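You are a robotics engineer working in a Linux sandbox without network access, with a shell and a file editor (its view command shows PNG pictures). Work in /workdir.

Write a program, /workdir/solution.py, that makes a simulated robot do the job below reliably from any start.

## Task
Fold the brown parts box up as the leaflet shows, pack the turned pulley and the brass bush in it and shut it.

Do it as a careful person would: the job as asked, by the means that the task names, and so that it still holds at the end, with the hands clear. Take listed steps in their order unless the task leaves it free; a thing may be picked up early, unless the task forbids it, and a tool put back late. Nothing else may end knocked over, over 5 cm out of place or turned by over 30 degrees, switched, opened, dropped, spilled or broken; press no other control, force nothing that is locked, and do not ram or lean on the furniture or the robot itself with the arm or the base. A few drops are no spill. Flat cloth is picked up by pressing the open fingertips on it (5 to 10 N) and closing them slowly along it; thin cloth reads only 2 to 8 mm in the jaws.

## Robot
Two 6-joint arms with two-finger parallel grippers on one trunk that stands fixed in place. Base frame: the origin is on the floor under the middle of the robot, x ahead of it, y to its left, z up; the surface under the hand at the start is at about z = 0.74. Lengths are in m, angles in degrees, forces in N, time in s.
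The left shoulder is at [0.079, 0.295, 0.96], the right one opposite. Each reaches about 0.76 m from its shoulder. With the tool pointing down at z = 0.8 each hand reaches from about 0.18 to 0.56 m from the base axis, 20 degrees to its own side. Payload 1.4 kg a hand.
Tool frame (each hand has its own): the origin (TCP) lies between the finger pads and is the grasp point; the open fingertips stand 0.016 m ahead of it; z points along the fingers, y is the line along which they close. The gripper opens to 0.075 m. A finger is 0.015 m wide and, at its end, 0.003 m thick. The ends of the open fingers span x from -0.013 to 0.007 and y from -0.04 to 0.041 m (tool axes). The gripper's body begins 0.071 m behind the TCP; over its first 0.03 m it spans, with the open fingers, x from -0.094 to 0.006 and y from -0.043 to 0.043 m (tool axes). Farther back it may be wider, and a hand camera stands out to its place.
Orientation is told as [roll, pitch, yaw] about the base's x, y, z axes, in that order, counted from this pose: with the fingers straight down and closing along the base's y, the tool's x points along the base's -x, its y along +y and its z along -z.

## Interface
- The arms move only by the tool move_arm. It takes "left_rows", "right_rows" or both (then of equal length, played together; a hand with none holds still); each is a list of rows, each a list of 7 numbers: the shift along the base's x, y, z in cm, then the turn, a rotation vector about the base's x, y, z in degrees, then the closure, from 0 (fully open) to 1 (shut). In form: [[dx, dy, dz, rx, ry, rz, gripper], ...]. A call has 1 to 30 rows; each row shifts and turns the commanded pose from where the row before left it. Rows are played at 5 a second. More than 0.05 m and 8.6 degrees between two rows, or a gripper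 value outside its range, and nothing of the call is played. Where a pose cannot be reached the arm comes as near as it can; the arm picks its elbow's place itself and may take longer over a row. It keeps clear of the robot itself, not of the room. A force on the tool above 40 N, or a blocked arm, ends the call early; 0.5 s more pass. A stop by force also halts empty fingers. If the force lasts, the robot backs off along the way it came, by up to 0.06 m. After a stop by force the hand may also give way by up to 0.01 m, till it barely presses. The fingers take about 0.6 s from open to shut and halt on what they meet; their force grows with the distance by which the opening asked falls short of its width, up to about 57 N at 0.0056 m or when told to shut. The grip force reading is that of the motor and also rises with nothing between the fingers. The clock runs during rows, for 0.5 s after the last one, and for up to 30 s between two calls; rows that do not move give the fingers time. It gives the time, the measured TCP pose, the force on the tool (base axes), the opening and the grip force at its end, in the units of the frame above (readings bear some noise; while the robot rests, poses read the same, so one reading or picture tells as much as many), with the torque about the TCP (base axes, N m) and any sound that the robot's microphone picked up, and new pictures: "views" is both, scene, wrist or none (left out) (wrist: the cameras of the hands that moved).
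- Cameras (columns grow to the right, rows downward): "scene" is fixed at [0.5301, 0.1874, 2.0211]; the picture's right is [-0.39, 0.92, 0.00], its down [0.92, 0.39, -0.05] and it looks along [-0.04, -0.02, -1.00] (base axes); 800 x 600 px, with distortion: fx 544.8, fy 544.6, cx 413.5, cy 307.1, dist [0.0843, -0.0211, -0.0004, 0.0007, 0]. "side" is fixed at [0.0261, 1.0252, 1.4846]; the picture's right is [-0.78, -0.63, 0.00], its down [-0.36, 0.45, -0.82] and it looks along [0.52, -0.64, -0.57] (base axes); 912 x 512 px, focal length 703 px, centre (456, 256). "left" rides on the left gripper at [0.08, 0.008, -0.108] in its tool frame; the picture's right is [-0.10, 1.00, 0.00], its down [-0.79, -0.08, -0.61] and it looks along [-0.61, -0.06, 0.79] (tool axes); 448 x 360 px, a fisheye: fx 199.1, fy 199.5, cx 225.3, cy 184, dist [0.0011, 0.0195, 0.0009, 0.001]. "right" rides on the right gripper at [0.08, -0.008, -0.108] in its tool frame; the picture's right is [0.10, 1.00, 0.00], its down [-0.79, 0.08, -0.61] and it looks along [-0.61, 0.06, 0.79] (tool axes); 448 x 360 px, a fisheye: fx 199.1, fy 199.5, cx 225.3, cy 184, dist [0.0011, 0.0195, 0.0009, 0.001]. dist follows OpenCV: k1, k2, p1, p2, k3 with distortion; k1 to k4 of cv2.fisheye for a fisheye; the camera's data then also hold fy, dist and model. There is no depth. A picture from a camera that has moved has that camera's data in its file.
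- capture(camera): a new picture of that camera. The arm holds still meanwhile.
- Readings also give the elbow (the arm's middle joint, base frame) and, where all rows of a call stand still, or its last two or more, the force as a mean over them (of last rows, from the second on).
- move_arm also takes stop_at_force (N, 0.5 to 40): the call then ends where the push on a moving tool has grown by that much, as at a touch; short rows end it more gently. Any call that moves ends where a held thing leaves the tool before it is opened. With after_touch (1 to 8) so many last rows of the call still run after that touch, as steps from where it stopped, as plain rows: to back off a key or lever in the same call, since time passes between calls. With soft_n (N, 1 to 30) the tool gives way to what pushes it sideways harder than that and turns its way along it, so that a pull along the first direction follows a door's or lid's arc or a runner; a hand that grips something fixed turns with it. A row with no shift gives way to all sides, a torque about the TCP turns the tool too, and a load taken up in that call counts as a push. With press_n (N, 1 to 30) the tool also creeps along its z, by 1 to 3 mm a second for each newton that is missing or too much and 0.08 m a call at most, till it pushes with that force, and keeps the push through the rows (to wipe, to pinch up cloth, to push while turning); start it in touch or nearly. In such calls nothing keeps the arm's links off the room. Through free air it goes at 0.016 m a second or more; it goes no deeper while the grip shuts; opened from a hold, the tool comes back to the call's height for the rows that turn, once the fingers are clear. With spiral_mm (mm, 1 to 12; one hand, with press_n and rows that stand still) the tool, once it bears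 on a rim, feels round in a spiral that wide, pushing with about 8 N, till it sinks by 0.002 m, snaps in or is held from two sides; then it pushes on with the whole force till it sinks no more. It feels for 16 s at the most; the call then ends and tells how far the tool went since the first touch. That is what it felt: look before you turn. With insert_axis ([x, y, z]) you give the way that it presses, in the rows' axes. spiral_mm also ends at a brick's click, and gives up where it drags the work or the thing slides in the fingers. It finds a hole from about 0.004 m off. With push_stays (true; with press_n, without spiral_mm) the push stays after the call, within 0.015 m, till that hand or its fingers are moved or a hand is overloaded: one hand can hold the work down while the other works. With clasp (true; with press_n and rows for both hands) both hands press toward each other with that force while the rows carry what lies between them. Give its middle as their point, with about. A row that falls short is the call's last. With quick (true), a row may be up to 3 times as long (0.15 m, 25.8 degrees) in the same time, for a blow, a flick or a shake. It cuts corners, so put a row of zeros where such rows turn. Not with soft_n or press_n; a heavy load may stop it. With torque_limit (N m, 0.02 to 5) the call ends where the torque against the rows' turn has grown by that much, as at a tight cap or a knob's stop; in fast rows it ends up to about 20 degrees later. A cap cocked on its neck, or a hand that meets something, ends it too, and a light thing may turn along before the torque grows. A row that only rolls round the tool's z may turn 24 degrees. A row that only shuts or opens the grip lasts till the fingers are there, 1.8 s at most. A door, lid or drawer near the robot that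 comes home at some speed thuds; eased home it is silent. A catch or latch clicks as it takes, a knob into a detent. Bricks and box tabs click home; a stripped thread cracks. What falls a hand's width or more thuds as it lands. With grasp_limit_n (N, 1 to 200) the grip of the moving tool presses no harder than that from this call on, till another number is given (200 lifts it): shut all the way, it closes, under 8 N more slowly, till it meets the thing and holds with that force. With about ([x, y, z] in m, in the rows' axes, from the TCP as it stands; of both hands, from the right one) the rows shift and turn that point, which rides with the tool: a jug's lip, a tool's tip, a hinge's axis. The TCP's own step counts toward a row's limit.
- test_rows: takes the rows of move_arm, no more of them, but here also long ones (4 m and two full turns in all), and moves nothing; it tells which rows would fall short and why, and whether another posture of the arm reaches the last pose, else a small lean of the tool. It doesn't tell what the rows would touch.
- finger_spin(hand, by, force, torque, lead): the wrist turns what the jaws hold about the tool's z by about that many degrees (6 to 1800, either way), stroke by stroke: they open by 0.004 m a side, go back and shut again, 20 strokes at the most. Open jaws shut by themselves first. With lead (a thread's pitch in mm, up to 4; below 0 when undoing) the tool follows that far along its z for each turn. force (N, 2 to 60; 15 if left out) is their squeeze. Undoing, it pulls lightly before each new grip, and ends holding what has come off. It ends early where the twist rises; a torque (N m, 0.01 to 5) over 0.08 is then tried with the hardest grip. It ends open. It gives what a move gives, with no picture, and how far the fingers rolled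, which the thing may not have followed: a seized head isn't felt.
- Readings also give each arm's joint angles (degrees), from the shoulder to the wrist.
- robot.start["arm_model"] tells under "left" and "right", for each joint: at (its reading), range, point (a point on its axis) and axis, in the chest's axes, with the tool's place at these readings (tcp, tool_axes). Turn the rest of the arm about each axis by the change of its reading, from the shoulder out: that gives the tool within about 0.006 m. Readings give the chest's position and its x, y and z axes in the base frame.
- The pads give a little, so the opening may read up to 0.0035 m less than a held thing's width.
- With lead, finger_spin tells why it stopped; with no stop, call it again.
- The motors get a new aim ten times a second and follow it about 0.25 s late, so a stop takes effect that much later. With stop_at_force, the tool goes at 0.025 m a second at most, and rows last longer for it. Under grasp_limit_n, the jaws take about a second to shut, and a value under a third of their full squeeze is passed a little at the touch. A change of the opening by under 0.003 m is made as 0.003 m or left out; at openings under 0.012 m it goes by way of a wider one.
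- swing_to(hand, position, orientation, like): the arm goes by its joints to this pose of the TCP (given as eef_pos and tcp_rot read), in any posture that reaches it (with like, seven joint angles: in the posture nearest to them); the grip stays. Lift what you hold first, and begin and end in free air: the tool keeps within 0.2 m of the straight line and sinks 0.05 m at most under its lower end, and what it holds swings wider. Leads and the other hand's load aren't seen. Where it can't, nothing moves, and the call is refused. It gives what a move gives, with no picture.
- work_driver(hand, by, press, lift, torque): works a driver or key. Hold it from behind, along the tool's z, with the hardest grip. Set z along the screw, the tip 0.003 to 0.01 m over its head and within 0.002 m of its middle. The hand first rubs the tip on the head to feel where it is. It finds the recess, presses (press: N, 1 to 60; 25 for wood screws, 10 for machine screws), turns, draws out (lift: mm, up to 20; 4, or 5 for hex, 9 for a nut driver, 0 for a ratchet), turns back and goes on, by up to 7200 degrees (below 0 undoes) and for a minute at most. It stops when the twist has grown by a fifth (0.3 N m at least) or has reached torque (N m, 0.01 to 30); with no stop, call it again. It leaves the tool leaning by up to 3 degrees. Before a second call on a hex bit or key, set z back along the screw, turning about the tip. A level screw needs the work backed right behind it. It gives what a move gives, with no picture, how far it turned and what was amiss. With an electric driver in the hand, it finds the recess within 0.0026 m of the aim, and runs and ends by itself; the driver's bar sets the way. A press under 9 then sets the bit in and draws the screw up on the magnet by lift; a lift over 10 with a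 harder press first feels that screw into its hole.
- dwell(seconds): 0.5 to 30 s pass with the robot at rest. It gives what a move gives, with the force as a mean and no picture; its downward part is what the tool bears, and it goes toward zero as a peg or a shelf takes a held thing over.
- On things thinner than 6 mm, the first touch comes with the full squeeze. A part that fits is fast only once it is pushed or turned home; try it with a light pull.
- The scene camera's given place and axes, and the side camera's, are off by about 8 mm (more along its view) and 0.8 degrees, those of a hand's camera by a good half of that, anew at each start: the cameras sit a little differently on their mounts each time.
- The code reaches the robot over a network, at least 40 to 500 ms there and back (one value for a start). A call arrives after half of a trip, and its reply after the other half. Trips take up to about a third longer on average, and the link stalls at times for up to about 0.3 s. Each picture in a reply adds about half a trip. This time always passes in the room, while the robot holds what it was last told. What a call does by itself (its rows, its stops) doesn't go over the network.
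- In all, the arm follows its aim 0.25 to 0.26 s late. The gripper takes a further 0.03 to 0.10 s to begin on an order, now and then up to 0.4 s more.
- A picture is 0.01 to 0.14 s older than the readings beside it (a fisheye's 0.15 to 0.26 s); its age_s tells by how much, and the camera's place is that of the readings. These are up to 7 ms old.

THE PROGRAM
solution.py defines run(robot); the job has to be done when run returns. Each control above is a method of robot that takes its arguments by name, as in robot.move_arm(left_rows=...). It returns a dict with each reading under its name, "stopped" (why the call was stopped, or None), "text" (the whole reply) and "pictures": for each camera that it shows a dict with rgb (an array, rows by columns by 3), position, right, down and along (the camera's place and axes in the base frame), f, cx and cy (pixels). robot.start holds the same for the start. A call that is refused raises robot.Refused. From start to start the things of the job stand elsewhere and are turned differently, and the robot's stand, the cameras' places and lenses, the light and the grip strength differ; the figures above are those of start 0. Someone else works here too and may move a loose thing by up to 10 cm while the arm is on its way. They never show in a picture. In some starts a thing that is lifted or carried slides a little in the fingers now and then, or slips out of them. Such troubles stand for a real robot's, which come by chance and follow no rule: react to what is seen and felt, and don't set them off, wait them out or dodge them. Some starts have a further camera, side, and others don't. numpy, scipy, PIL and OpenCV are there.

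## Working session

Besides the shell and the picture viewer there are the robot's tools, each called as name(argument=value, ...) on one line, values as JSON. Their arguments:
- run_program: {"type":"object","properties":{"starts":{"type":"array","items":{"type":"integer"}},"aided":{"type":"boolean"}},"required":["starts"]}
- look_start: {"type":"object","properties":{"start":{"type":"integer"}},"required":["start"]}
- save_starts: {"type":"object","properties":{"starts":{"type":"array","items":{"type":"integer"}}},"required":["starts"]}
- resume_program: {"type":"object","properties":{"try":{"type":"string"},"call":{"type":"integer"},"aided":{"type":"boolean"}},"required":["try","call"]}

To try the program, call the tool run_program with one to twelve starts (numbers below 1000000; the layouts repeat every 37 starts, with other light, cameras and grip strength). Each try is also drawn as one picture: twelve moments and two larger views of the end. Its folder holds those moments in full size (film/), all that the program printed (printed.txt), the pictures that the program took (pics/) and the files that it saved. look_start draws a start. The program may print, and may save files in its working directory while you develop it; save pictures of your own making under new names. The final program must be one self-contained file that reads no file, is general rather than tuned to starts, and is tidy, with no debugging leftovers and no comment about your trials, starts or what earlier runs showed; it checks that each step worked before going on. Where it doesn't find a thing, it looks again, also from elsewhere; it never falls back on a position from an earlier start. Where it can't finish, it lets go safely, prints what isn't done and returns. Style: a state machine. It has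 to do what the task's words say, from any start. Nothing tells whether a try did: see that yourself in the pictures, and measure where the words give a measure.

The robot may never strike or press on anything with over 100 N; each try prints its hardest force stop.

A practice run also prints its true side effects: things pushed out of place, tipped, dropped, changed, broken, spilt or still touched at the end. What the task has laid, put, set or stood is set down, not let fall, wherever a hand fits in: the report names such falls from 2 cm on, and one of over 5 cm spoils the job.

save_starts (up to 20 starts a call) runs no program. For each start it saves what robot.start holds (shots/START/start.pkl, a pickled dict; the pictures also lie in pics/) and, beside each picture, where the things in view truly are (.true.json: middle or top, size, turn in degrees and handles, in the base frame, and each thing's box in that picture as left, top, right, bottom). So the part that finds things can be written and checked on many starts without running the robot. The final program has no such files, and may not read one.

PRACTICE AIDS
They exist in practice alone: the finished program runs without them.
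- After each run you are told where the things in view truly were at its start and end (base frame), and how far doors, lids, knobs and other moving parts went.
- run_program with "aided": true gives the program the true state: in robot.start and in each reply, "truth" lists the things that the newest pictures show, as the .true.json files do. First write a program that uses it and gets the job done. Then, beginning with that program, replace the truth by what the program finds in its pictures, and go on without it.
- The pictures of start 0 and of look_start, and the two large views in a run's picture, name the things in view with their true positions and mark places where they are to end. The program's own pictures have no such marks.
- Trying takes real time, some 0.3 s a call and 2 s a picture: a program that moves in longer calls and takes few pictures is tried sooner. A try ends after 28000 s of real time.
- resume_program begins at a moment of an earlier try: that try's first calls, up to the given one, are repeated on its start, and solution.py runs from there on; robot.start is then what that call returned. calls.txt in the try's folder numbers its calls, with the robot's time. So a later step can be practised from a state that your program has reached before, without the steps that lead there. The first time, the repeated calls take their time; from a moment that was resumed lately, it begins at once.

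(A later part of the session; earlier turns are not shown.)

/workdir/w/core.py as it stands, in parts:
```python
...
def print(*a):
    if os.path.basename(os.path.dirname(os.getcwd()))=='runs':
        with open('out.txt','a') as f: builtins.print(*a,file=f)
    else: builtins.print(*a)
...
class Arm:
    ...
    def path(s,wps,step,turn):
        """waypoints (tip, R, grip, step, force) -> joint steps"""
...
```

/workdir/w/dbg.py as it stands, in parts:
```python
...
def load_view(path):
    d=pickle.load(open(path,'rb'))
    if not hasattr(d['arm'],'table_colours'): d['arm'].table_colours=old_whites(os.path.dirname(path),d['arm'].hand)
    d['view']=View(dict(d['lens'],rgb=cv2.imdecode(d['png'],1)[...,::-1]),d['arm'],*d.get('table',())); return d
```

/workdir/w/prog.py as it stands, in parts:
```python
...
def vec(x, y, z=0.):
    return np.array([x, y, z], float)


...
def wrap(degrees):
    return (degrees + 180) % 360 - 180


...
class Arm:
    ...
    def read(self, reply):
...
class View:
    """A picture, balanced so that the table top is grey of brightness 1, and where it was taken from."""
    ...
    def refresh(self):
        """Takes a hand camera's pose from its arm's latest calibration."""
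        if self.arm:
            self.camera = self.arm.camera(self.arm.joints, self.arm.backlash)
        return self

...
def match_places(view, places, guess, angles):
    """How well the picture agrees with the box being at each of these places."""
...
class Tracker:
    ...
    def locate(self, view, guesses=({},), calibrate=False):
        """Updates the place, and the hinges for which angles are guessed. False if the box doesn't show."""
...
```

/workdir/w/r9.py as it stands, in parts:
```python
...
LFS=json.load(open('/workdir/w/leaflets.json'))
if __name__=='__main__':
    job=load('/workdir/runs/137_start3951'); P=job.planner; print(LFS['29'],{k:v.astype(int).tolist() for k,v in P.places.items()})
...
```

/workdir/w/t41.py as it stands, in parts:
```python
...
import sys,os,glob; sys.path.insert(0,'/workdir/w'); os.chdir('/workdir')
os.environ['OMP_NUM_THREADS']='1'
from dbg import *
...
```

```bash
cd /workdir; cat w/cfg.py; cat src/j_job.py | head -220
```

```text
TRACE='push_blank carry_box poke fold_over turn_ear turn_in pick set_down back_off raise_back_wall tuck seat_tabs'.split()
PEEK='poke turn_ear fold_over raise_back_wall set_down tuck'.split()
GO=('shut','roll','back_wall','wings_and_flap'); PEEKGO=()
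CAM='scene'
MAXSET=6
def patch(dbg):
    import prog
    dbg.traced(prog.Job,'hold',after=lambda s,res,hand,pose,*a,**k: pose.at[2]>50 and dbg.log('HOLD',dbg.STATE['state'],pose.at,s.tip(hand)-pose.at,'op',s.arms[hand].opening),quiet=True)
    dbg.traced(prog.Rig,'wait',after=lambda s,res,t: t==8 and dbg.STATE['state'] in('back_wall','wings_and_flap') and dbg.peek('held'),quiet=True)
STOP='clear'; MAXSET=1
# ---------------------------------------------------------------- the job

class Job(Hands):
    """A state machine: each state does one step, checks it and names the next state. After a setback the hands
    back off and the state begins again from what is seen."""

    TRIES = 6
    AFTER_SETBACK = dict.fromkeys(('shut', 'press', 'reopen'), 'check_lid')
    GOALS = {'survey': 'the box is not folded, the parts are not packed and the box is not shut',
             'pack': 'the parts are not both packed and the box is not shut',
             'check_lid': 'the box is not shut'}
    # Postures over the blank: x, y, z, tilt, spin and lean.
    CALIBRATION = ((0, 0, 130, 0, 0, 0), (-40, 40, 90, -15, 50, 15), (-40, -40, 70, 20, 70, -15),
                   (30, 0, 60, 25, -20, 25), (0, 50, 60, -10, -70, -25), (-60, -40, 60, 15, -50, 0),
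                   (0, 0, 60, 30, 0, -25))

    def __init__(self, robot):
        super().__init__(robot)
        self.views = [View(robot.start['pictures'][hand], self.arms[hand]) for hand in HANDS]
        self.tries, self.undone = Counter(), self.GOALS['survey']

    def run(self, state='survey'):
        while state != 'done':
            self.undone = self.GOALS.get(state, self.undone)
            self.tries[state] += 1
            if self.tries[state] > self.TRIES:
                print(f'Stopped at the step "{state}": {self.undone}.')
                return
            try:
                state = self.enter(state)
            except (Setback, self.rig.robot.Refused) as setback:
                print(f'{state}: {setback}')
                self.back_off()
                if isinstance(setback, NoWay) and self.station and self.tries[state] > 1:
                    self.planner.shun(self.station, self.box.place)
                state = self.AFTER_SETBACK.get(state, state)
        print('The box is folded, packed and shut.')

    def enter(self, state):
        return getattr(self, state)()

    def back_off(self):
        """Lets go of everything and takes the hands out of the way."""
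        for hand, arm in self.arms.items():
            if self.rig.carrying and hand == 'right' and arm.opening > 20:
                with suppress(Setback):
                    pose = arm.measured()
                    self.rig.move(hand, [raised(pose, 4 - pose.at[2], opening=0, step=5)], stop_at_force=8)
        self.rig.carrying = False
        for hand, arm in self.arms.items():
            with suppress(Setback):
                pose = arm.measured()
                opening = pose.opening + 14 if arm.aim.opening < pose.opening - .8 else pose.opening
                self.rig.move(hand, [pose._replace(opening=min(opening, FULL_OPENING))], rest=3, grasp_limit_n=200)
        low = [hand for hand, arm in self.arms.items() if arm.aimed().at[2] < 160]
        for step, waiting in (self.withdraw, low), (self.rig.resync, list(HANDS)), (self.park, list(HANDS)):
            for hand in HANDS * 2:
                if hand in waiting:
                    with suppress(Setback):
                        step(hand)
                        waiting.remove(hand)

    # -------- getting ready

    def survey(self):
        """Looks at the table from high up and finds the flat blank."""
        def lookout(arm, heading, radius):
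            return outward(arm, vec(*arm.root[:2], 290) + about_z(heading)[:, 0] * radius, 16, opening=0)

        for hand, arm in self.arms.items():
            self.rig.move(hand, [lookout(arm, azimuth(arm, arm.aimed().at), 260)])
        for heading, radius in (20, 200), (-35, 220):
            for side, (hand, arm) in zip((1, -1), self.arms.items()):
                self.rig.fly(hand, lookout(arm, side * heading, radius), 3)
                self.views.append(self.view(hand))
        for self.box.place in self.box.search(self.views + [View(self.rig.picture('scene'))]):
            if sum(self.box.locate(view.refresh(), calibrate=True) for view in self.views[::-1]) >= 2:
                self.room.draw([view.refresh() for view in self.views], self.box.place)
                return 'calibrate'
        self.box.place = None
        raise Setback('the flat blank is nowhere to be seen')

    def study_blank(self, rounds):
        """Looks at the flat blank in many postures, from which the arms' errors follow."""
        for hand in HANDS:
            side = 1 if hand == 'left' else -1
            self.park(other(hand))
            for x, y, z, tilt, spin, lean in rounds:
                at = vec(*self.box.place[:2]) + (x, side * (y + 30), z)
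                with suppress(NoWay):
                    self.fly(hand, self.viewpoint(hand, at, (tilt, tilt + 12), side * spin, side * lean), 3)
                    self.views.append(self.view(hand))
                    self.box.locate(self.views[-1], calibrate=True)
            if self.box.lessons[hand] < 3:
                raise Setback(f'the {hand} camera does not see the blank well')

    def calibrate(self):
        self.study_blank(self.CALIBRATION[:4])
        self.room.draw([view.refresh() for view in self.views], self.box.place)
        self.planner = Planner(self.rig, self.room)
        return 'clear'

    def clear(self):
        """Finds the parts and sets them down where the folding won't sweep them away."""
        views = [view for view in self.views[::-1] if view.arm.hand == 'right']
        for part in PARTS:
            seen = (self.spot_part(view, part, vec(400, -120), 280) for view in views)
            if part.name not in self.parts and (at := next((at for at in seen if at is not None), None)) is not None:
                self.parts[part.name] = at
        area = self.planner.work_area(self.box.place)
        for part in PARTS:
            at = self.parts[part.name] if part.name in self.parts else self.find(part)
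            if area.query(at)[0] < 60 or self.planner.reach('right', at, PACKING_TILT) < 10:
                self.put_aside(part, area)
        return 'place'

    def place(self):
        self.park('right')
        self.look('left')
        self.bring_to('sides')
        self.study_blank(self.CALIBRATION[1:])
        return 'sides'

    # -------- the leaflet's steps

    def sides(self):
        for hand, fold in SIDES.items():
            if self.box.angles[fold.name] < 81:
                self.bring_to('sides')
                if self.fold_over(hand, fold) < 81:
                    raise Setback(f'the {fold.name} does not stand')
                self.box.angles.update({f'{hand} {end} ear': -20 for end in END_NAME.values()})
        return 'ears'

    def ears(self):
        for ear in EARS:
            name = ear_name(*ear)
            if self.box.angles[name] < EAR_IN:
                self.bring_to(name)
                if self.turn_ear(*ear) < EAR_IN - 15:
                    raise Setback(f'the {name} has sprung back')
        self.park(*HANDS)
        return 'front_wall'

    def front_angles(self):
        """The angles of the front wall, and of the inner wall against it."""
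        wall, top, inner = (self.box.angles[name] for name in ROLLED)
        return wall, top + inner

    def look_at_front(self):
        guesses = [dict(zip(ROLLED, (wall, min(bend, 45), max(bend - 45, 0))))
                   for wall in range(0, 90, 10) for bend in range(0, 130, 15)]
        self.look('right', guesses + [ROLLED], vec(-70, -110, 150))
        return self.front_angles()

    def front_wall(self):
        """Lifts the front wall and the inner wall off the table, so that the jaws get round them."""
        self.bring_to('front')
        self.park('right')
        self.hold('left', INNER_WALL.holder, INNER_WALL.holding)
        if self.front_angles()[1] < 25:
            self.approach('right', INNER_WALL.beyond(10, 0))
            self.poke('right', INNER_WALL, INNER_WALL.end, INNER_WALL.thrust, 4)
            self.box.angles['wall top'] = 41
            if self.look_at_front()[1] < 25:
                raise Setback('the inner wall is still flat')
        wall = self.front_angles()[0]
        if wall < 35:
            fold = FRONT_WALL
            self.fly('right', self.above('right', in_world(self.box.place, FRONT_START), 88))
            self.go('right', FRONT_START, rest=1)
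            if wall < 10:
                self.go('right', *CURL, rest=1)
                self.rig.wait(5)
            self.go('right', fold.beyond(25, 15, fold.lean, step=10), fold.beyond(15, 4.5, fold.lean), rest=1)
            self.go('right', fold.beyond(0, 4.5, fold.lean),
                    *(fold.push(angle, 14) for angle in np.linspace(18, fold.end, 10)), rest=1)
            self.rig.wait(8)
            self.go('right', fold.push(70, 14, 0), fold.push(55, 14, 0), fold.push(45, 14, 0, 15),
                    fold.beyond(30, 45, fold.lean))
            self.box.angles['front wall'] = springs_back_to(86)
            if self.look_at_front()[0] < 35:
                raise Setback('the front wall does not stay up')
        self.withdraw('left')
        return 'roll'

    def roll(self):
        """Rolls the inner wall over the ears and presses its tabs into their slots."""
        if self.tries['roll'] > 1 and self.look_at_front()[0] < 35:
            return 'front_wall'
        self.bring_to('front')
        self.hold('left', ROLL_HOLDER)
        if self.box.angles['front wall'] < 80:
            self.roll_inner_wall()
        else:
            self.approach('right', OVER_THE_ROLL, 80)
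            self.go('right', OVER_THE_ROLL, astride(9, 36), rest=1)
        for _ in range(5):
            if 'click' not in self.rig.heard:
                self.seat_tabs()
        self.go('right', astride(90, 24)._replace(step=15))
        self.let_go('left')
        if self.look_at_front()[0] < 80 or 'click' not in self.rig.heard:
            raise Setback('the tabs have not clicked home')
        self.box.angles.update(ROLLED)
        return 'back_wall'

    def roll_inner_wall(self):
        """The inner wall first rides on the ears and drags them in. Eased off, it lets them spring back."""
        def follows(poses):
            for pose in poses:
                self.go('right', pose)
            return self.tip('right')[2] < poses[-1].at[2] + 15

        entry, self.rig.heard = roll(35, 20, 30, 55, load=0), ''
        self.fly('right', in_world(self.box.place, shifted(entry, 0, -20, 70)))
        self.go('right', entry._replace(step=15), rest=1)
        if not (follows(ROLL_UP) and any(follows(ROLL_OVER) for _ in range(3)) and follows(ROLL_DOWN)):
            raise Setback('the inner wall has jammed on the ears')
        self.go('right', astride(28, 28, 3), astride(20, 33, 2), astride(9, 36), rest=1)
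```

```bash
cd /workdir; cat src/d_track.py; cat runs/146_start4064/out.txt | head -60; ls runs/146_start4064
```

```text
class Tracker:
    """Where the box is and how it is folded. The flat blank also serves to calibrate the arms."""

    LOOSE = np.array([20., 20, 5])
    NEARBY = grid(span(132, 12), span(132, 12), span(30, 5))
    CLOSE = grid(span(8, 4), span(8, 4), span(3, 1.5))
    ANYWHERE = grid(np.arange(200, 640, 20), np.arange(-260, 420, 20), np.arange(-180, 180, 8))

    def __init__(self, arms):
        self.arms, self.place, self.angles = arms, None, dict.fromkeys(NAMES, 0)
        self.spread = np.diag(np.r_[Arm.ERROR_SPREAD, Arm.ERROR_SPREAD, self.LOOSE] ** 2)
        self.anchor, self.lessons, self.foreign = None, Counter(), .08

    def search(self, views):
        """The likeliest places of the box on the whole table, each turned another way."""
        guess = vec(400, 100, -90) if self.place is None else self.place
        scores = sum(np.maximum(match_places(view, self.ANYWHERE, guess, self.angles), -.2) for view in views)
        places = []
        for place in self.ANYWHERE[np.argsort(-scores)[:2000]]:
            if all(abs(wrap(place[2] - known[2])) > 30 for known in places):
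                places.append(place)
        return places[:3]

    def predict(self, arm, place):
        """The hand camera in the box frame, how it changes with the unknowns, and its scatter between views."""
        def camera(x):
            return in_box_frame(place + x[-3:], arm.camera(arm.joints, arm.backlash, arm.errors + x[:-3]))

        count = len(arm.errors)
        first = HANDS.index(arm.hand) * count
        now, H = camera(np.zeros(count + 3)), np.zeros((6, len(self.spread)))
        for column, nudge in zip([*range(first, first + count), -3, -2, -1], .01 * np.eye(count + 3)):
            H[:, column] = camera_change(now, camera(nudge)) / .01
        joints = H[:, first:first + 6]
        return now, H, joints @ joints.T * .06 ** 2 + np.diag([.3] * 3 + [.05] * 3) ** 2

    def likeliest(self, view, place, guesses):
        """The guess at the hinges whose outline covers the most card and the least table, and its score."""
        scores = [Outline(view, in_box_frame(place, view.camera), {**self.angles, **guess}).support()
                  - 1.5 * sum(abs(angle - self.angles[name]) for name, angle in guess.items()) for guess in guesses]
        return guesses[np.argmax(scores)], max(scores)

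    def roughly(self, view, guesses):
        """The likeliest place and guess, sought from the expected hinges and from the expected place."""
        found = []
        for guess in {}, self.likeliest(view, self.place, guesses)[0]:
            place = self.place
            for offsets in self.NEARBY, self.CLOSE:
                scores = match_places(view, place + offsets, place, {**self.angles, **guess})
                place = place + offsets[np.argmax(scores - 1e-4 * distance(offsets, 0))]
            found.append((place, *self.likeliest(view, place, guesses)))
            if not guesses[0]:
                break
        return max(found, key=lambda entry: entry[2])[:2]

    def locate(self, view, guesses=({},), calibrate=False):
        """Updates the place, and the hinges for which angles are guessed. False if the box doesn't show."""
        arm, (place, guess) = view.arm, self.roughly(view, guesses)
        camera, H, scatter = self.predict(arm, place)
        angles = {**self.angles, **guess}
        spread = H[:, :-3] @ self.spread[:-3, :-3] @ H[:, :-3].T + H[:, -3:] * self.LOOSE ** 2 @ H[:, -3:].T + scatter
        doubts = {**{name: 2 for name, angle in angles.items() if angle > 15}, **dict.fromkeys(guess, 8)}
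        fit = fit_edges(view, camera, spread, angles, doubts, (16, 12, 8, 5, 3, 3) if calibrate else (8, 6, 4, 3, 3))
        if fit.matched < 40 or fit.conflict > self.foreign or fit.spill > .15:
            return False
        self.place = place + self.LOOSE ** 2 * (H[:, -3:].T @ np.linalg.solve(spread, fit.change))
        self.angles.update({name: fit.angles[name] for name in guess})
        if not calibrate:
            self.anchor = None
        elif fit.matched > 90:
            self.learn(arm, (camera[0] + fit.change[:3], camera[1] @ rotation(fit.change[3:])), fit.spread[:6, :6])
        return True

    def learn(self, arm, seen, seen_spread):
        """A Kalman step on both arms' errors and the place where the blank has been lying."""
        for moved in self.anchor is None, True:
            if moved:
                self.anchor = self.place
                self.spread[-3:], self.spread[:, -3:] = 0, 0
                self.spread[-3:, -3:] = np.diag(self.LOOSE ** 2)
            camera, H, scatter = self.predict(arm, self.anchor)
            surprise, S = camera_change(camera, seen), H @ self.spread @ H.T + scatter + seen_spread
            if surprise @ np.linalg.solve(S, surprise) < 45:
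                gain = self.spread @ H.T @ np.linalg.inv(S)
                self.spread -= gain @ S @ gain.T
                change = gain @ surprise
                for hand, part in zip(HANDS, np.split(change[:-3], 2)):
                    self.arms[hand].errors += part
                self.place = self.anchor = self.anchor + change[-3:]
                self.lessons[arm.hand] += 1
                return

    def points(self):
        return placed(self.place, card_points(self.angles))


def between(ranges, step=4):
    """Guesses for hinges, from their lowest and highest angles."""
    choices = [range(low, high + 1, step) for low, high in ranges.values()]
    return [dict(zip(ranges, angles)) for angles in product(*choices)]


def camera_change(before, after):
    return np.r_[after[0] - before[0], turn_of(before[1].T @ after[1])]


# ---------------------------------------------------------------- the parts and the room

Part = namedtuple('Part', 'name height grip width flange bore rings chroma slot')
PARTS = (Part('pulley', 17, 4, 54.5, 54.5, 3, (8, 12), (-.12, .09), vec(-36, 3)),
         Part('bush', 18, 8.5, 37, 46.5, 7, (15, 17), (.17, 1), vec(30, 3)))
PACKING_TILT = 15


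def find_part(view, part, middle, reach, allowed):
    """Looks for the part's dark bore in a ring of its metal. Gives its place and how clearly it shows."""
    def metal_at(radius, angle):
        return np.roll(metal, (round(radius * cos(angle) / cell), round(radius * sin(angle) / cell)), (0, 1))

    cell, offsets = 1.5, span(reach + 24, 1.5)
    points = grid(offsets, offsets, [0]) + vec(*middle[:2], part.height)
    colours = sample(view.rgb, view.project(points)).reshape(len(offsets), len(offsets), 3)
    colours = cv2.GaussianBlur(colours, (0, 0), .8)
    light = colours.mean(2)
    metal = light * ((chroma(colours) > part.chroma[0]) & (chroma(colours) < part.chroma[1]))
    rays = [np.max([metal_at(radius, angle) for radius in part.rings], 0) for angle in range(0, 360, 20)]
    ring = np.percentile(rays, (0, 50), 0).reshape(2, -1)
    bore = cv2.GaussianBlur(light, (0, 0), part.bore / cell / 2).ravel()
    clarity = np.sqrt(np.maximum((ring - bore) / (ring + .1), 0).prod(0))
    clarity *= (abs(points - vec(*middle[:2]))[:, :2].max(1) <= reach) & allowed(points)
    best = np.argmax(clarity)
    darkness = np.maximum(ring[0, best] - light.ravel(), 0) * (norm(points - points[best]) < 2 * part.bore) + 1e-9
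    return (darkness @ points / darkness.sum()) * (1, 1, 0), clarity[best]


class Room:
    """A map of the table: how far its top goes and where the leaflet stands."""

    CELL, CORNER, SHAPE = 10, np.array([100, -750]), (80, 165)
    STAND, LEAFLET_HEIGHT = (210, 96), 270

    def __init__(self):
        self.cells = np.c_[grid(*map(np.arange, self.SHAPE)) * self.CELL + self.CORNER, np.zeros(np.prod(self.SHAPE))]
        self.inside, self.apart = np.full(self.SHAPE, 100.), np.full(self.SHAPE, 500.)

    def draw(self, views, box_place):
        def disc(mm):
            return cv2.getStructuringElement(cv2.MORPH_ELLIPSE, (mm // self.CELL,) * 2)

        bare, paper = np.zeros((2,) + self.SHAPE, np.uint8)
        for view in views:
            colours = sample(view.rgb, view.project(self.cells[:, None] + grid(span(3, 3), span(3, 3), [0])))
            light, green = colours.mean(2), colours[..., 1] / (colours.sum(2) + .01) - 1 / 3
            grey = (abs(chroma(colours).mean(1)) < .03) & (abs(green.mean(1)) < .015) & (np.ptp(light, axis=1) < .2)
            grey &= (light.mean(1) > .62) & (light.mean(1) < 1.3)
            bare += cv2.morphologyEx(grey.reshape(self.SHAPE).astype(np.uint8), cv2.MORPH_OPEN, disc(50))
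            paper += ((light.max(1) > 1.05) & (chroma(colours).min(1) < .1) & ~grey).reshape(self.SHAPE)
        card = on_blank(BLANK, (self.cells - vec(*box_place[:2])) @ about_z(box_place[2])).reshape(self.SHAPE) >= 0
        pieces = ndimage.label(bare | cv2.dilate(card.astype(np.uint8), disc(90)))[0]
        sightings = bare * (pieces == np.bincount(pieces[card]).argmax()) + 2 * card
        top = cv2.fillConvexPoly(np.zeros(self.SHAPE, np.uint8), cv2.convexHull(np.argwhere(sightings)[:, ::-1]), 1)
        self.inside = ndimage.distance_transform_edt(np.pad(top, 1))[1:-1, 1:-1] * self.CELL
        hidden = (sightings < np.maximum(2, paper)) & (cv2.dilate(paper, disc(70)) > 0) & ~card
        pieces, count = ndimage.label(cv2.morphologyEx(np.uint8(hidden), cv2.MORPH_OPEN, disc(70)) & top)
        sizes = ndimage.sum(paper > 0, pieces, range(1, count + 1))
        if count and max(sizes) * self.CELL ** 2 > 80 * 80:
            leaflet = cv2.dilate(np.uint8(pieces == 1 + np.argmax(sizes)), disc(50)) & hidden
            self.apart = ndimage.distance_transform_edt((leaflet == 0) & ~self.under_stand(leaflet)) * self.CELL

    def under_stand(self, leaflet):
        """The cells under the leaflet's stand, whose pale foot may pass for bare table. Its place follows from
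        the front edge and the near end of what it hides."""
        def fit(yaw):
            places = self.cells[leaflet.ravel() > 0] + yaw * Z
            inside, outside = (self.lookup(leaflet, placed(places, rim + way * outward)).mean(1) for way in (-9, 9))
            scores = inside - 2 * outside
            return scores.max(), tuple(places[np.argmax(scores)])

        leaflet, (length, depth) = np.pad(leaflet[1:-1, 1:-1], 1), self.STAND
        front, end = grid(span(length - 10, 20), [-depth], [0]), grid([length], span(depth - 6, 12), [0])
        rim, outward = np.vstack([front, end]), np.array([-Y] * len(front) + [X] * len(end))
        x, y, yaw = max(map(fit, range(-120, -30, 2)))[1]
        return (abs((self.cells - vec(x, y)) @ about_z(yaw))[:, :2] < self.STAND).all(1).reshape(self.SHAPE)

    def lookup(self, cells, points):
        index = np.rint((points[..., :2] - self.CORNER) / self.CELL).astype(int)
        return cells[np.clip(index[..., 0], 0, self.SHAPE[0] - 1), np.clip(index[..., 1], 0, self.SHAPE[1] - 1)]

    def on_table(self, points):
        """How far points are from the table's edges."""
        return self.lookup(self.inside, points)

    def from_leaflet(self, points):
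        """How far points are from the leaflet, which leans away from the robot."""
        above = np.maximum(points[..., 2] - self.LEAFLET_HEIGHT, 0)
        return np.hypot(self.lookup(self.apart, points - .2 * (points[..., 2] - above)[..., None] * X), above)

    def gap(self, balls):
        return (self.from_leaflet(balls) - RADII).min(-1)


   0    0.0 ===== survey
  11   17.4 locate v1 r FAIL  m65 c0.08 s0.07 [320.0 180.0 -108.0] mv [0.0 0.0 0.0] err [-97.0 38.0 175.7]
  11   17.4 locate v2 l FAIL  m72 c0.10 s0.13 [320.0 180.0 -108.0] mv [0.0 0.0 0.0] err [-97.0 38.0 175.7]
  11   17.4 locate v3 r OK  m75 c0.02 s0.08 [314.0 150.6 -101.4] mv [-6.0 -29.4 6.6] err [-103.0 8.6 -177.8]
  11   17.4 locate v4 l FAIL  m73 c0.09 s0.12 [314.0 150.6 -101.4] mv [0.0 0.0 0.0] err [-103.0 8.6 -177.8]
  11   17.4 locate v5 r OK  m74 c0.02 s0.12 [323.1 168.9 -103.1] mv [9.2 18.3 -1.7] err [-93.9 26.9 -179.4]
  11   17.4 locate v6 l FAIL  m74 c0.08 s0.15 [323.1 168.9 -103.1] mv [0.0 0.0 0.0] err [-93.9 26.9 -179.4]
  11   17.4 ===== calibrate
  14   29.6 locate v7 l FAIL  m51 c0.07 s0.17 [323.1 168.9 -103.1] mv [0.0 0.0 0.0] err [-93.9 26.9 -179.4]
  16   33.7 locate v8 l FAIL  m51 c0.06 s0.20 [323.1 168.9 -103.1] mv [0.0 0.0 0.0] err [-93.9 26.9 -179.4]
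  18   37.6 locate v9 l FAIL  m47 c0.11 s0.08 [323.1 168.9 -103.1] mv [0.0 0.0 0.0] err [-93.9 26.9 -179.4]
  20   44.4 locate v10 l FAIL  m53 c0.06 s0.23 [323.1 168.9 -103.1] mv [0.0 0.0 0.0] err [-93.9 26.9 -179.4]
  20   44.4 SETBACK the left camera does not see the blank well @ enter:1889 calibrate:1947 study_blank:1944
  21   44.4 TRUE setback [417.0 142.0 76.3]  
  21   44.4 back_off
  28   58.0 ===== calibrate
  31   63.1 locate v11 l FAIL  m54 c0.07 s0.18 [323.1 168.9 -103.1] mv [0.0 0.0 0.0] err [-93.9 26.9 -179.4]
  33   67.2 locate v12 l FAIL  m48 c0.06 s0.20 [323.1 168.9 -103.1] mv [0.0 0.0 0.0] err [-93.9 26.9 -179.4]
  35   71.0 locate v13 l FAIL  m49 c0.12 s0.09 [323.1 168.9 -103.1] mv [0.0 0.0 0.0] err [-93.9 26.9 -179.4]
  37   77.9 locate v14 l FAIL  m53 c0.06 s0.22 [323.1 168.9 -103.1] mv [0.0 0.0 0.0] err [-93.9 26.9 -179.4]
  37   77.9 SETBACK the left camera does not see the blank well @ enter:1889 calibrate:1947 study_blank:1944
  38   77.9 TRUE setback   
  38   77.9 END setbacks {'calibrate': 2} real 54 s cpu 11 s
calls.txt
film
film.png
out.txt
pics
printed.txt
prog_used.txt
s_0.pkl
s_11.pkl
s_28.pkl
solution.py
v001.pkl
v002.pkl
v003.pkl
v004.pkl
v005.pkl
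v006.pkl
v007.pkl
v008.pkl
v009.pkl
v010.pkl
v011.pkl
v012.pkl
v013.pkl
v014.pkl
```

```bash
cd /workdir; grep -n "def load_view" -A22 w/dbg.py; grep -n "class View" -A45 src/c_view.py; grep -n "def match_places" -A25 src/c_view.py; ls runs/146_start4064/pics | head -20; ls runs | wc -l; ls -d runs/*/v006.pkl | wc -l; ls -d runs/*/v006.pkl | tail -30; nproc; ls w | head -80
```

```text
167:def load_view(path):
168-    d=pickle.load(open(path,'rb'))
169-    if not hasattr(d['arm'],'table_colours'): d['arm'].table_colours=old_whites(os.path.dirname(path),d['arm'].hand)
170-    d['view']=View(dict(d['lens'],rgb=cv2.imdecode(d['png'],1)[...,::-1]),d['arm'],*d.get('table',())); return d
3:class View:
4-    """A picture, balanced so that the table top is grey of brightness 1, and where it was taken from."""
5-
6-    BROWN, DARK = .125, .55
7-    AHEAD = grid(np.arange(200, 720, 8), np.arange(-380, 560, 8), [0])
8-
9-    def __init__(self, picture, arm=None, table=AHEAD):
10-        self.lens, self.arm = picture, copy(arm)
11-        self.fisheye = picture.get('model') == 'fisheye'
12-        self.camera = stated_camera(picture)
13-        self.refresh()
14-        self.rgb = picture['rgb'].astype(np.float32)
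15-        self.rgb /= self.white(table, arm.table_colours if arm else [])
16-        self.light = self.rgb.mean(2)
17-        self.chroma = chroma(self.rgb)
18-        self.brown = (self.chroma > self.BROWN) & (self.light > .2)
19-        self.votes = np.where(self.brown, 1, np.where(self.light > self.DARK, -1, 0)).astype(np.float32)
20-
21-    def refresh(self):
22-        """Takes a hand camera's pose from its arm's latest calibration."""
23-        if self.arm:
24-            self.camera = self.arm.camera(self.arm.joints, self.arm.backlash)
25-        return self
26-
27-    def white(self, table, earlier):
28-        """The table's colour in this picture, or in the camera's earlier ones where little of it shows."""
29-        earlier.append(self.table_colour(table))
30-        usual = np.median(earlier, 0)
31-        change = np.log(earlier[-1] / usual)
32-        return earlier[-1] if len(earlier) < 3 or (np.ptp(change) < .07 and abs(change.mean()) < .3) else usual
33-
34-    def table_colour(self, table):
35-        pixels = self.project(table)
36-        colours = sample(self.rgb, pixels)
37-        beyond_fingers = pixels[:, 1] < self.lens['cy'] - 25 if self.fisheye else True
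38-        lit = colours.mean(1) > 25
39-        colours = colours[lit & beyond_fingers if np.sum(lit & beyond_fingers) > 200 else lit]
40-        if len(colours) < 30:
41-            return np.full(3, 110, np.float32)
42-        colours = colours[chroma(colours) < np.percentile(chroma(colours), 15) + .05]
43-        level = np.log(colours.mean(1))
44-        steps = np.linspace(*np.percentile(level, [30, 95]), 20)
45-        usual = steps[np.argmax((abs(level - steps[:, None]) < .15).sum(1))]
46-        return np.median(colours[abs(level - usual) < .15], 0)
47-
48-    def project(self, points, camera=None):
148:def match_places(view, places, guess, angles):
149-    """How well the picture agrees with the box being at each of these places."""
150-    outline = Outline(view, in_box_frame(guess, view.camera), angles)
151-    ring = (outline.points + 14 * outline.out)[outline.contour()[0]][::3]
152-    card = card_points(angles, 28)
153-    points, wanted = np.vstack([card, ring]), np.r_[np.ones(len(card)), -np.ones(len(ring))].astype(np.float32)
154-    scores = []
155-    for some in np.array_split(places, len(places) // 2000 + 1):
156-        votes = sample(view.votes, view.project(placed(some, points))) * wanted
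157-        scores.append(np.where(votes < 0, 2.5 * votes, votes).sum(1))
158-    return np.concatenate(scores) / len(points)
159-
160-
161-def find_edges(view, pixels, normal, reach):
162-    """Where the brown ends along each normal, within reach, and whether that is a clear edge."""
163-    offsets = np.arange(-reach - 4, reach + 4.1, .5)
164-    beside = normal[:, None, None, ::-1] * (1, -1) * np.array([[-1.5], [0], [1.5]])
165-    colours = sample(view.rgb, pixels[:, None, None] + offsets[:, None, None] * normal[:, None, None] + beside).mean(2)
166-    light, warmth, brown = colours.mean(2), colours[..., 0] - colours[..., 2], chroma(colours) > view.BROWN
167-
168-    def at(profile, shift):
169-        return profile[:, 8 + shift:len(offsets) - 8 + shift]
170-
171-    inner = at(light, -5)
172-    drop = (at(warmth, -2) - at(warmth, 2)) / (inner + .05)
173-    drop *= at(brown, -4) & at(brown, -7) & ~at(brown, 8) & (at(light, 8) > .45) & (inner > .2)
000_left.json
000_left.png
000_right.json
000_right.png
000_scene.json
000_scene.png
000_side.json
000_side.png
005_left.json
005_left.png
007_right.json
007_right.png
010_left.json
010_left.png
012_right.json
012_right.png
013_scene.json
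013_scene.png
017_left.json
017_left.png
319
174
runs/131_start3917/v006.pkl
runs/133_start3917/v006.pkl
runs/135_start3889/v006.pkl
runs/136_start3889/v006.pkl
runs/137_start3922/v006.pkl
runs/137_start3923/v006.pkl
runs/137_start3924/v006.pkl
runs/137_start3927/v006.pkl
runs/137_start3931/v006.pkl
runs/137_start3933/v006.pkl
runs/137_start3935/v006.pkl
runs/137_start3945/v006.pkl
runs/137_start3951/v006.pkl
runs/137_start3954/v006.pkl
runs/137_start3955/v006.pkl
runs/137_start3957/v006.pkl
runs/138_start3959/v006.pkl
runs/138_start3961/v006.pkl
runs/138_start3964/v006.pkl
runs/138_start3965/v006.pkl
runs/138_start3970/v006.pkl
runs/138_start3973/v006.pkl
runs/138_start3974/v006.pkl
runs/138_start3982/v006.pkl
runs/138_start3988/v006.pkl
runs/138_start3991/v006.pkl
runs/138_start3992/v006.pkl
runs/138_start3993/v006.pkl
runs/142_start3959/v006.pkl
runs/146_start4064/v006.pkl
2
__pycache__
blank0.png
cal10.pkl
cam.py
cf2.py
cf3.py
cf4.py
cfg.py
cfg_coll.py
cfg_full.py
clear_states.json
collfit.py
core.py
dbg.py
dry.py
dry2.py
dry3.py
dryall
ed.py
fit.py
geo.py
gl
gl2
leaf.py
leaf0.png
leafall.py
leaflets.json
leafmap.py
lib.py
m.png
o
oo
ops.py
prog.py
r1.py
r10.py
r11.py
r12.py
r2.py
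r3.py
r4.py
r5.py
r6.py
r7.py
r8.py
r9.py
rect.py
reg.py
scenes0.png
scenes1.png
scenes2.png
scenes3.png
sides.py
sm
solution_134.py
solution_138.py
solution_139.py
solution_143.py
sv.py
t1.py
t10.py
t11.py
t12.py
t2.py
t20.py
t21.py
t21b.py
t22.py
t23.py
t24.py
t25.py
t26.py
t27.py
t28.py
t3.py
t30.py
t31.py
t32.py
t33.py
t34.py
```

```bash
cd /workdir; sed -n 120,166p w/dbg.py; cat src/[a-y]_*.py > w/prog.py
cat > w/sv2.py <<'EOF'
import sys,os,glob,json,pickle,time
sys.path.insert(0,'/workdir/w')
import numpy as np, cv2, copy
import dbg, prog
from prog import *
def load(run):
    ds=[dbg.load_view(f'{run}/v{i:03d}.pkl') for i in range(1,7)]
    return ds
run=sys.argv[1]
ds=load(run)
print(ds[0].keys())
print({k:v for k,v in ds[0].items() if k not in('png','view','lens','arm')})
print(open(run+'/pics/013_scene.json').read()[:1500])
EOF
python3 w/sv2.py runs/146_start4064
```

```text
        go=Job.go
        def split(s,hand,*poses,**k):
            if CFG.get('SPLIT') and CFG['SPLIT'](STATE['state'],hand,sys._getframe(1).f_code.co_name):
                for p in poses[:-1]: go(s,hand,p,**{a:b for a,b in k.items() if a!='rest'})
                return go(s,hand,poses[-1],**k)
            return go(s,hand,*poses,**k)
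        Job.go=split
    en=Job.enter
    def enter(s,state):
        STATE['state']=state; STATE['depth']=0
        checkpoint(); robot=s.rig.robot
        log('=====',state)
        if state==CFG.get('STOP'): peek('stop'); return 'done'
        try: return en(s,state)
        except (Setback,robot.Refused) as e:
            tb=traceback.extract_tb(e.__traceback__)
            log('SETBACK',e,'@',' '.join('%s:%d'%(f.name,f.lineno) for f in tb if f.filename.endswith('prog.py'))); peek('setback',CFG.get('CAM','scene'))
            STATE.setdefault('setbacks',Counter())[state]+=1
            if sum(STATE['setbacks'].values())>CFG.get('MAXSET',99): return 'done'
            raise
    Job.enter=enter
    if 'patch' in CFG: CFG['patch'](sys.modules[__name__])
def run(robot):
    global OUT
    OUT=open('out.txt','w'); shutil.copy('/workdir/w/prog.py','prog_used.txt'); install(); t0=time.time()
    robot=Proxy(robot); STATE['truth']={t['name']:t for t in robot.start.get('truth',[])}; STATE['time']=robot.start.get('time',0)
    if CFG.get('RESUME'):
        job,state,STATE['calls']=pickle.load(open(CFG['RESUME'],'rb')); job.rig.robot=robot; state=CFG.get('STATE') or state
        if 'left_tcp_rot' in robot.start:
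            for arm in job.arms.values(): arm.read(robot.start)
        job.__dict__.setdefault('tries',Counter()); job.box.angles={**dict.fromkeys(NAMES,0),**job.box.angles}; job.__dict__.setdefault('near_misses',Counter()); job.__dict__.setdefault('station',None); job.__dict__.setdefault('futile',[]); [a.__dict__.setdefault('table_colours',[]) for a in job.arms.values()]; job.box.__dict__.setdefault('foreign',.08)
        if job.planner: job.planner=Planner(job.rig,job.room)
    else: job,state=Job(robot),'survey'
    STATE['job']=job; STATE['state']=state
    try:
        if 'script' in CFG: CFG['script'](job,sys.modules[__name__])
        else: job.run(state)
    except Exception: log('CRASH',traceback.format_exc()); print(traceback.format_exc()[-400:])
    log('END setbacks',str(dict(STATE.get('setbacks',{}))),'real %.0f s cpu %.0f s'%(time.time()-t0,time.process_time()))
@functools.lru_cache(None)
def old_whites_(D,hand):
    import glob; out=[]
    for p in sorted(glob.glob(D+'/v*.pkl'))[:14]:
        d=pickle.load(open(p,'rb'))
        if d['arm'].hand==hand: d['arm'].table_colours=out; View(dict(d['lens'],rgb=cv2.imdecode(d['png'],1)[...,::-1]),d['arm'],*d.get('table',()))
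    return out
def old_whites(D,hand): return list(old_whites_(D,hand))
dict_keys(['lens', 'png', 'arm', 'table', 'truth', 'place', 'angles', 'guesses', 'calibrate', 'spread', 'kind', 'view'])
{'table': [array([[ 200, -380,    0],
       [ 200, -372,    0],
       [ 200, -364,    0],
       ...,
       [ 712,  540,    0],
       [ 712,  548,    0],
       [ 712,  556,    0]], shape=(7670, 3), dtype=int16)], 'truth': {'brown parts box': {'name': 'brown parts box', 'centre': [0.417, 0.142, 0.741], 'size': [0.183, 0.123, 0.003], 'yaw': 76.0, 'tilt': 0, 'foot_top_z': [0.74, 0.743]}, 'turned pulley': {'name': 'turned pulley', 'centre': [0.574, -0.065, 0.748], 'size': [0.056, 0.056, 0.017], 'yaw': 175.0, 'tilt': 0, 'foot_top_z': [0.74, 0.757]}, 'brown parts box inside': {'name': 'brown parts box inside', 'top': [0.415, 0.143, 0.743], 'size': [0.156, 0.086], 'yaw': 76.0}, 'brass bush': {'name': 'brass bush', 'centre': [0.435, -0.119, 0.749], 'size': [0.048, 0.048, 0.018], 'yaw': 172.0, 'tilt': 0, 'foot_top_z': [0.74, 0.758]}, 'brown parts box lid': {'name': 'brown parts box lid', 'centre': [0.246, 0.184, 0.741], 'moves': 'turns', 'axis': [0.24, 0.97, 0.0], 'pivot': [0.301, 0.171, 0.741], 'now': -0.0, 'shut_open': [90.0, 0.0]}, 'brown parts box lid flap': {'name': 'brown parts box lid flap', 'centre': [0.167, 0.203, 0.741], 'handles': [[0.15, 0.207, 0.741]], 'moves': 'turns', 'axis': [0.24, 0.97, 0.0], 'pivot': [0.191, 0.197, 0.741], 'now': -0.0, 'shut_open': [90.0, 0.0]}, 'brown parts box left lid wing': {'name': 'brown parts box left lid wing', 'centre': [0.218, 0.08, 0.741], 'handles': [[0.198, 0.063, 0.741]], 'moves': 'turns', 'axis': [-0.97, 0.24, 0.0], 'pivot': [0.225, 0.099, 0.741], 'now': 0.0, 'shut_open': [90.0, 0.0]}, 'brown parts box back wall': {'name': 'brown parts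 box back wall', 'centre': [0.329, 0.164, 0.741], 'moves': 'turns', 'axis': [0.24, 0.97, 0.0], 'pivot': [0.357, 0.157, 0.741], 'now': -0.0, 'shut_open': [90.0, 0.0]}, 'brown parts box right lid wing': {'name': 'brown parts box right lid wing', 'centre': [0.268, 0.29, 0.741], 'handles': [[0.259, 0.314, 0.741]], 'moves': 'turns', 'axis': [0.97, -0.24, 0.0], 'pivot': [0.266, 0.269, 0.741], 'now': 0.0, 'shut_open': [90.0, 0.0]}, 'brown parts box left back ear': {'name': 'brown parts box left back ear', 'centre': [0.303, 0.046, 0.741], 'handles': [[0.284, 0.062, 0.741]], 'moves': 'turns', 'axis': [0.24, 0.97, 0.0], 'pivot': [0.332, 0.038, 0.741], 'now': 0.0, 'shut_open': [90.0, 0.0]}, 'brown parts box right back ear': {'name': 'brown parts box right back ear', 'centre': [0.36, 0.28, 0.741], 'handles': [[0.337, 0.281, 0.741]], 'moves': 'turns', 'axis': [0.24, 0.97, 0.0], 'pivot': [0.389, 0.274, 0.741], 'now': 0.0, 'shut_open': [90.0, 0.0]}, 'brown parts box left side': {'name': 'brown parts box left side', 'centre': [0.389, 0.025, 0.741], 'moves': 'turns', 'axis': [-0.97, 0.24, 0.0], 'pivot': [0.395, 0.054, 0.741], 'now': -0.0, 'shut_open': [90.0, 0.0]}, 'brown parts box right side': {'name': 'brown parts box right side', 'centre': [0.445, 0.26, 0.741], 'moves': 'turns', 'axis': [0.97, -0.24, 0.0], 'pivot': [0.439, 0.231, 0.741], 'now': -0.0, 'shut_open': [90.0, 0.0]}, 'brown parts box front wall': {'name': 'brown parts box front wall', 'centre': [0.505, 0.121, 0.741], 'moves': 'turns', 'axis': [-0.24, -0.97, 0.0], 'pivot': [0.477, 0.128, 0.741], 'now': -0.0, 'shut_open': [90.0, 0.0]}, 'brown parts box left front ear': {'name': 'brown parts box left front ear', 'centre': [0.474, 0.005, 0.741], 'handles': [[0.498, 0.01, 0.741]], 'moves': 'turns', 'axis': [-0.24, -0.97, 0.0], 'pivot':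 [0.445, 0.011, 0.741], 'now': -0.0, 'shut_open': [90.0, 0.0]}, 'brown parts box right front ear': {'name': 'brown parts box right front ear', 'centre': [0.531, 0.239, 0.741], 'handles': [[0.551, 0.229, 0.741]], 'moves': 'turns', 'axis': [-0.24, -0.97, 0.0], 'pivot': [0.502, 0.247, 0.741], 'now': -0.0, 'shut_open': [90.0, 0.0]}}, 'place': array([ 320.,  180., -108.]), 'angles': {'bottom': 0, 'front wall': 0, 'wall top': 0, 'inner wall': 0, 'back wall': 0, 'lid': 0, 'flap': 0, 'left side': 0, 'left wing': 0, 'left front ear': 0, 'left back ear': 0, 'right side': 0, 'right wing': 0, 'right front ear': 0, 'right back ear': 0}, 'guesses': ({},), 'calibrate': True, 'spread': array([[  1.,   0.,   0., ...,   0.,   0.,   0.],
       [  0.,   1.,   0., ...,   0.,   0.,   0.],
       [  0.,   0.,   1., ...,   0.,   0.,   0.],
       ...,
       [  0.,   0.,   0., ..., 400.,   0.,   0.],
       [  0.,   0.,   0., ...,   0., 400.,   0.],
       [  0.,   0.,   0., ...,   0.,   0.,  25.]], shape=(59, 59)), 'kind': 'box'}
{"position": [0.0342, 0.0543, 1.9468], "right": [0.3477, -0.9376, 0.0], "down": [-0.8719, -0.3233, -0.3677], "along": [0.3448, 0.1278, -0.9299], "f": 811.9, "cx": 413.5, "cy": 307.1, "fy": 811.6, "dist": [0.0843, -0.0211, -0.0004, 0.0007, 0], "model": "radial", "age_s": 0.039}
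```

```bash
cd /workdir; grep -n "def fit_edges" -A62 src/c_view.py | tail -32
cat > w/sv2.py <<'EOF'
import sys,os,glob,json,pickle,time
os.environ['OMP_NUM_THREADS']='1'; os.environ['OPENBLAS_NUM_THREADS']='1'
sys.path.insert(0,'/workdir/w')
import numpy as np, cv2, copy
cv2.setNumThreads(1)
import dbg, prog
from prog import *
def load(run):
    job=pickle.load(open(run+'/s_0.pkl','rb'))[0]
    ds=[dbg.load_view(f'{run}/v{i:03d}.pkl') for i in range(1,7)]
    views=[d['view'] for d in ds][::-1]
    for v in views: v.arm.errors=job.arms[v.arm.hand].errors; v.refresh()
    p=sorted(glob.glob(run+'/pics/*_scene.json'))[1]
    pic=json.load(open(p)); pic={k:(np.array(v) if isinstance(v,list) else v) for k,v in pic.items()}; pic['rgb']=cv2.imread(p[:-4]+'png')[...,::-1]
    t=ds[0]['truth'].get('brown parts box')
    return job,views,View(pic),t
if __name__=='__main__':
  for run in sys.argv[1:]:
    t0=time.time()
    try: job,views,scene,t=load(run)
    except Exception as e: print(run,'ERR',repr(e)); continue
    true=np.array([t['centre'][0]*1000,t['centre'][1]*1000,t['yaw']]) if t else None
    box=job.box; guess=vec(400,100,-90)
    per=[np.maximum(match_places(v,box.ANYWHERE,guess,box.angles),-.2) for v in views+[scene]]
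    scores=sum(per); places=[]
    for i in np.argsort(-scores)[:2000]:
        if all(abs(wrap(box.ANYWHERE[i][2]-box.ANYWHERE[k][2]))>30 for k in places): places.append(i)
    print(run,true)
    for i in places[:3]:
        place=box.ANYWHERE[i]; out=[]
        for v in views:
            b=copy.copy(box); b.place=place
            fits=[]; fe=prog.fit_edges
            prog.fit_edges=lambda *a,**k:(fits.append(fe(*a,**k)),fits[-1])[1]
            b.learn=lambda *a:None
            ok=b.locate(v,calibrate=True); prog.fit_edges=fe; f=fits[0]
            out.append('%s%3d c%.2f s%.2f'%('+' if ok else '-',f.matched,f.conflict,f.spill))
        print('   ',place,'%.2f'%scores[i],np.round([p[i] for p in per],2),'|'.join(out))
    print('   %.1fs'%(time.time()-t0),flush=True)
EOF
(python3 w/sv2.py runs/146_start4064 runs/138_start3959 runs/138_start3961 > /tmp/a.txt &  python3 w/sv2.py runs/138_start3988 runs/138_start3991 runs/138_start3992 > /tmp/b.txt; wait); cat /tmp/a.txt /tmp/b.txt
```

```text
185-    """Corrects the camera's pose in the box frame and the doubted hinge angles till the edges match."""
186-    def outline_at(x):
187-        return Outline(view, (camera[0] + x[:3], camera[1] @ rotation(x[3:6])), angles_at(x))
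188-
189-    def angles_at(x):
190-        return {**angles, **{name: angles.get(name, 0) + change for name, change in zip(doubts, x[6:])}}
191-
192-    x = np.zeros(6 + len(doubts))
193-    prior = np.diag(np.r_[np.zeros(6), [doubt ** -2. for doubt in doubts.values()]])
194-    prior[:6, :6] = np.linalg.inv(camera_spread)
195-    for reach in reaches:
196-        outline = outline_at(x)
197-        usable, normal = outline.contour()
198-        miss, clear = find_edges(view, outline.pixels, normal, reach)
199-        used = usable & clear
200-        if used.sum() < 25:
201-            return Fit(x[:6], camera_spread, angles, 0, 1, 1)
202-        miss = miss[used]
203-        J = np.stack([dot(outline_at(x + nudge).pixels - outline.pixels, normal)[used] / .05
204-                      for nudge in .05 * np.eye(len(x))], 1)
205-        change = np.zeros(len(x))
206-        for _ in range(6):
207-            left = miss - J @ change
208-            scale = max(.5, 1.5 * np.median(abs(left)))
209-            weighted = J.T / (4 * (scale ** 2 + left ** 2))
210-            information = weighted @ J + prior
211-            change = np.linalg.solve(information, weighted @ miss - prior @ x)
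212-        x = x + change
213-    outline, matched = outline_at(x), np.sum(abs(left) < 1)
214-    return Fit(x[:6], np.linalg.inv(information), angles_at(x), matched, outline.conflict(), outline.spill())
215-
216-
runs/146_start4064 [417. 142.  76.]
runs/138_start3988 [ 380.  -40. -109.]
Traceback (most recent call last):
  File "/workdir/w/sv2.py", line 32, in <module>
    b=copy.copy(box); b.place=place
      ^^^^^^^^^
AttributeError: 'function' object has no attribute 'copy'
Traceback (most recent call last):
  File "/workdir/w/sv2.py", line 32, in <module>
    b=copy.copy(box); b.place=place
      ^^^^^^^^^
AttributeError: 'function' object has no attribute 'copy'
```

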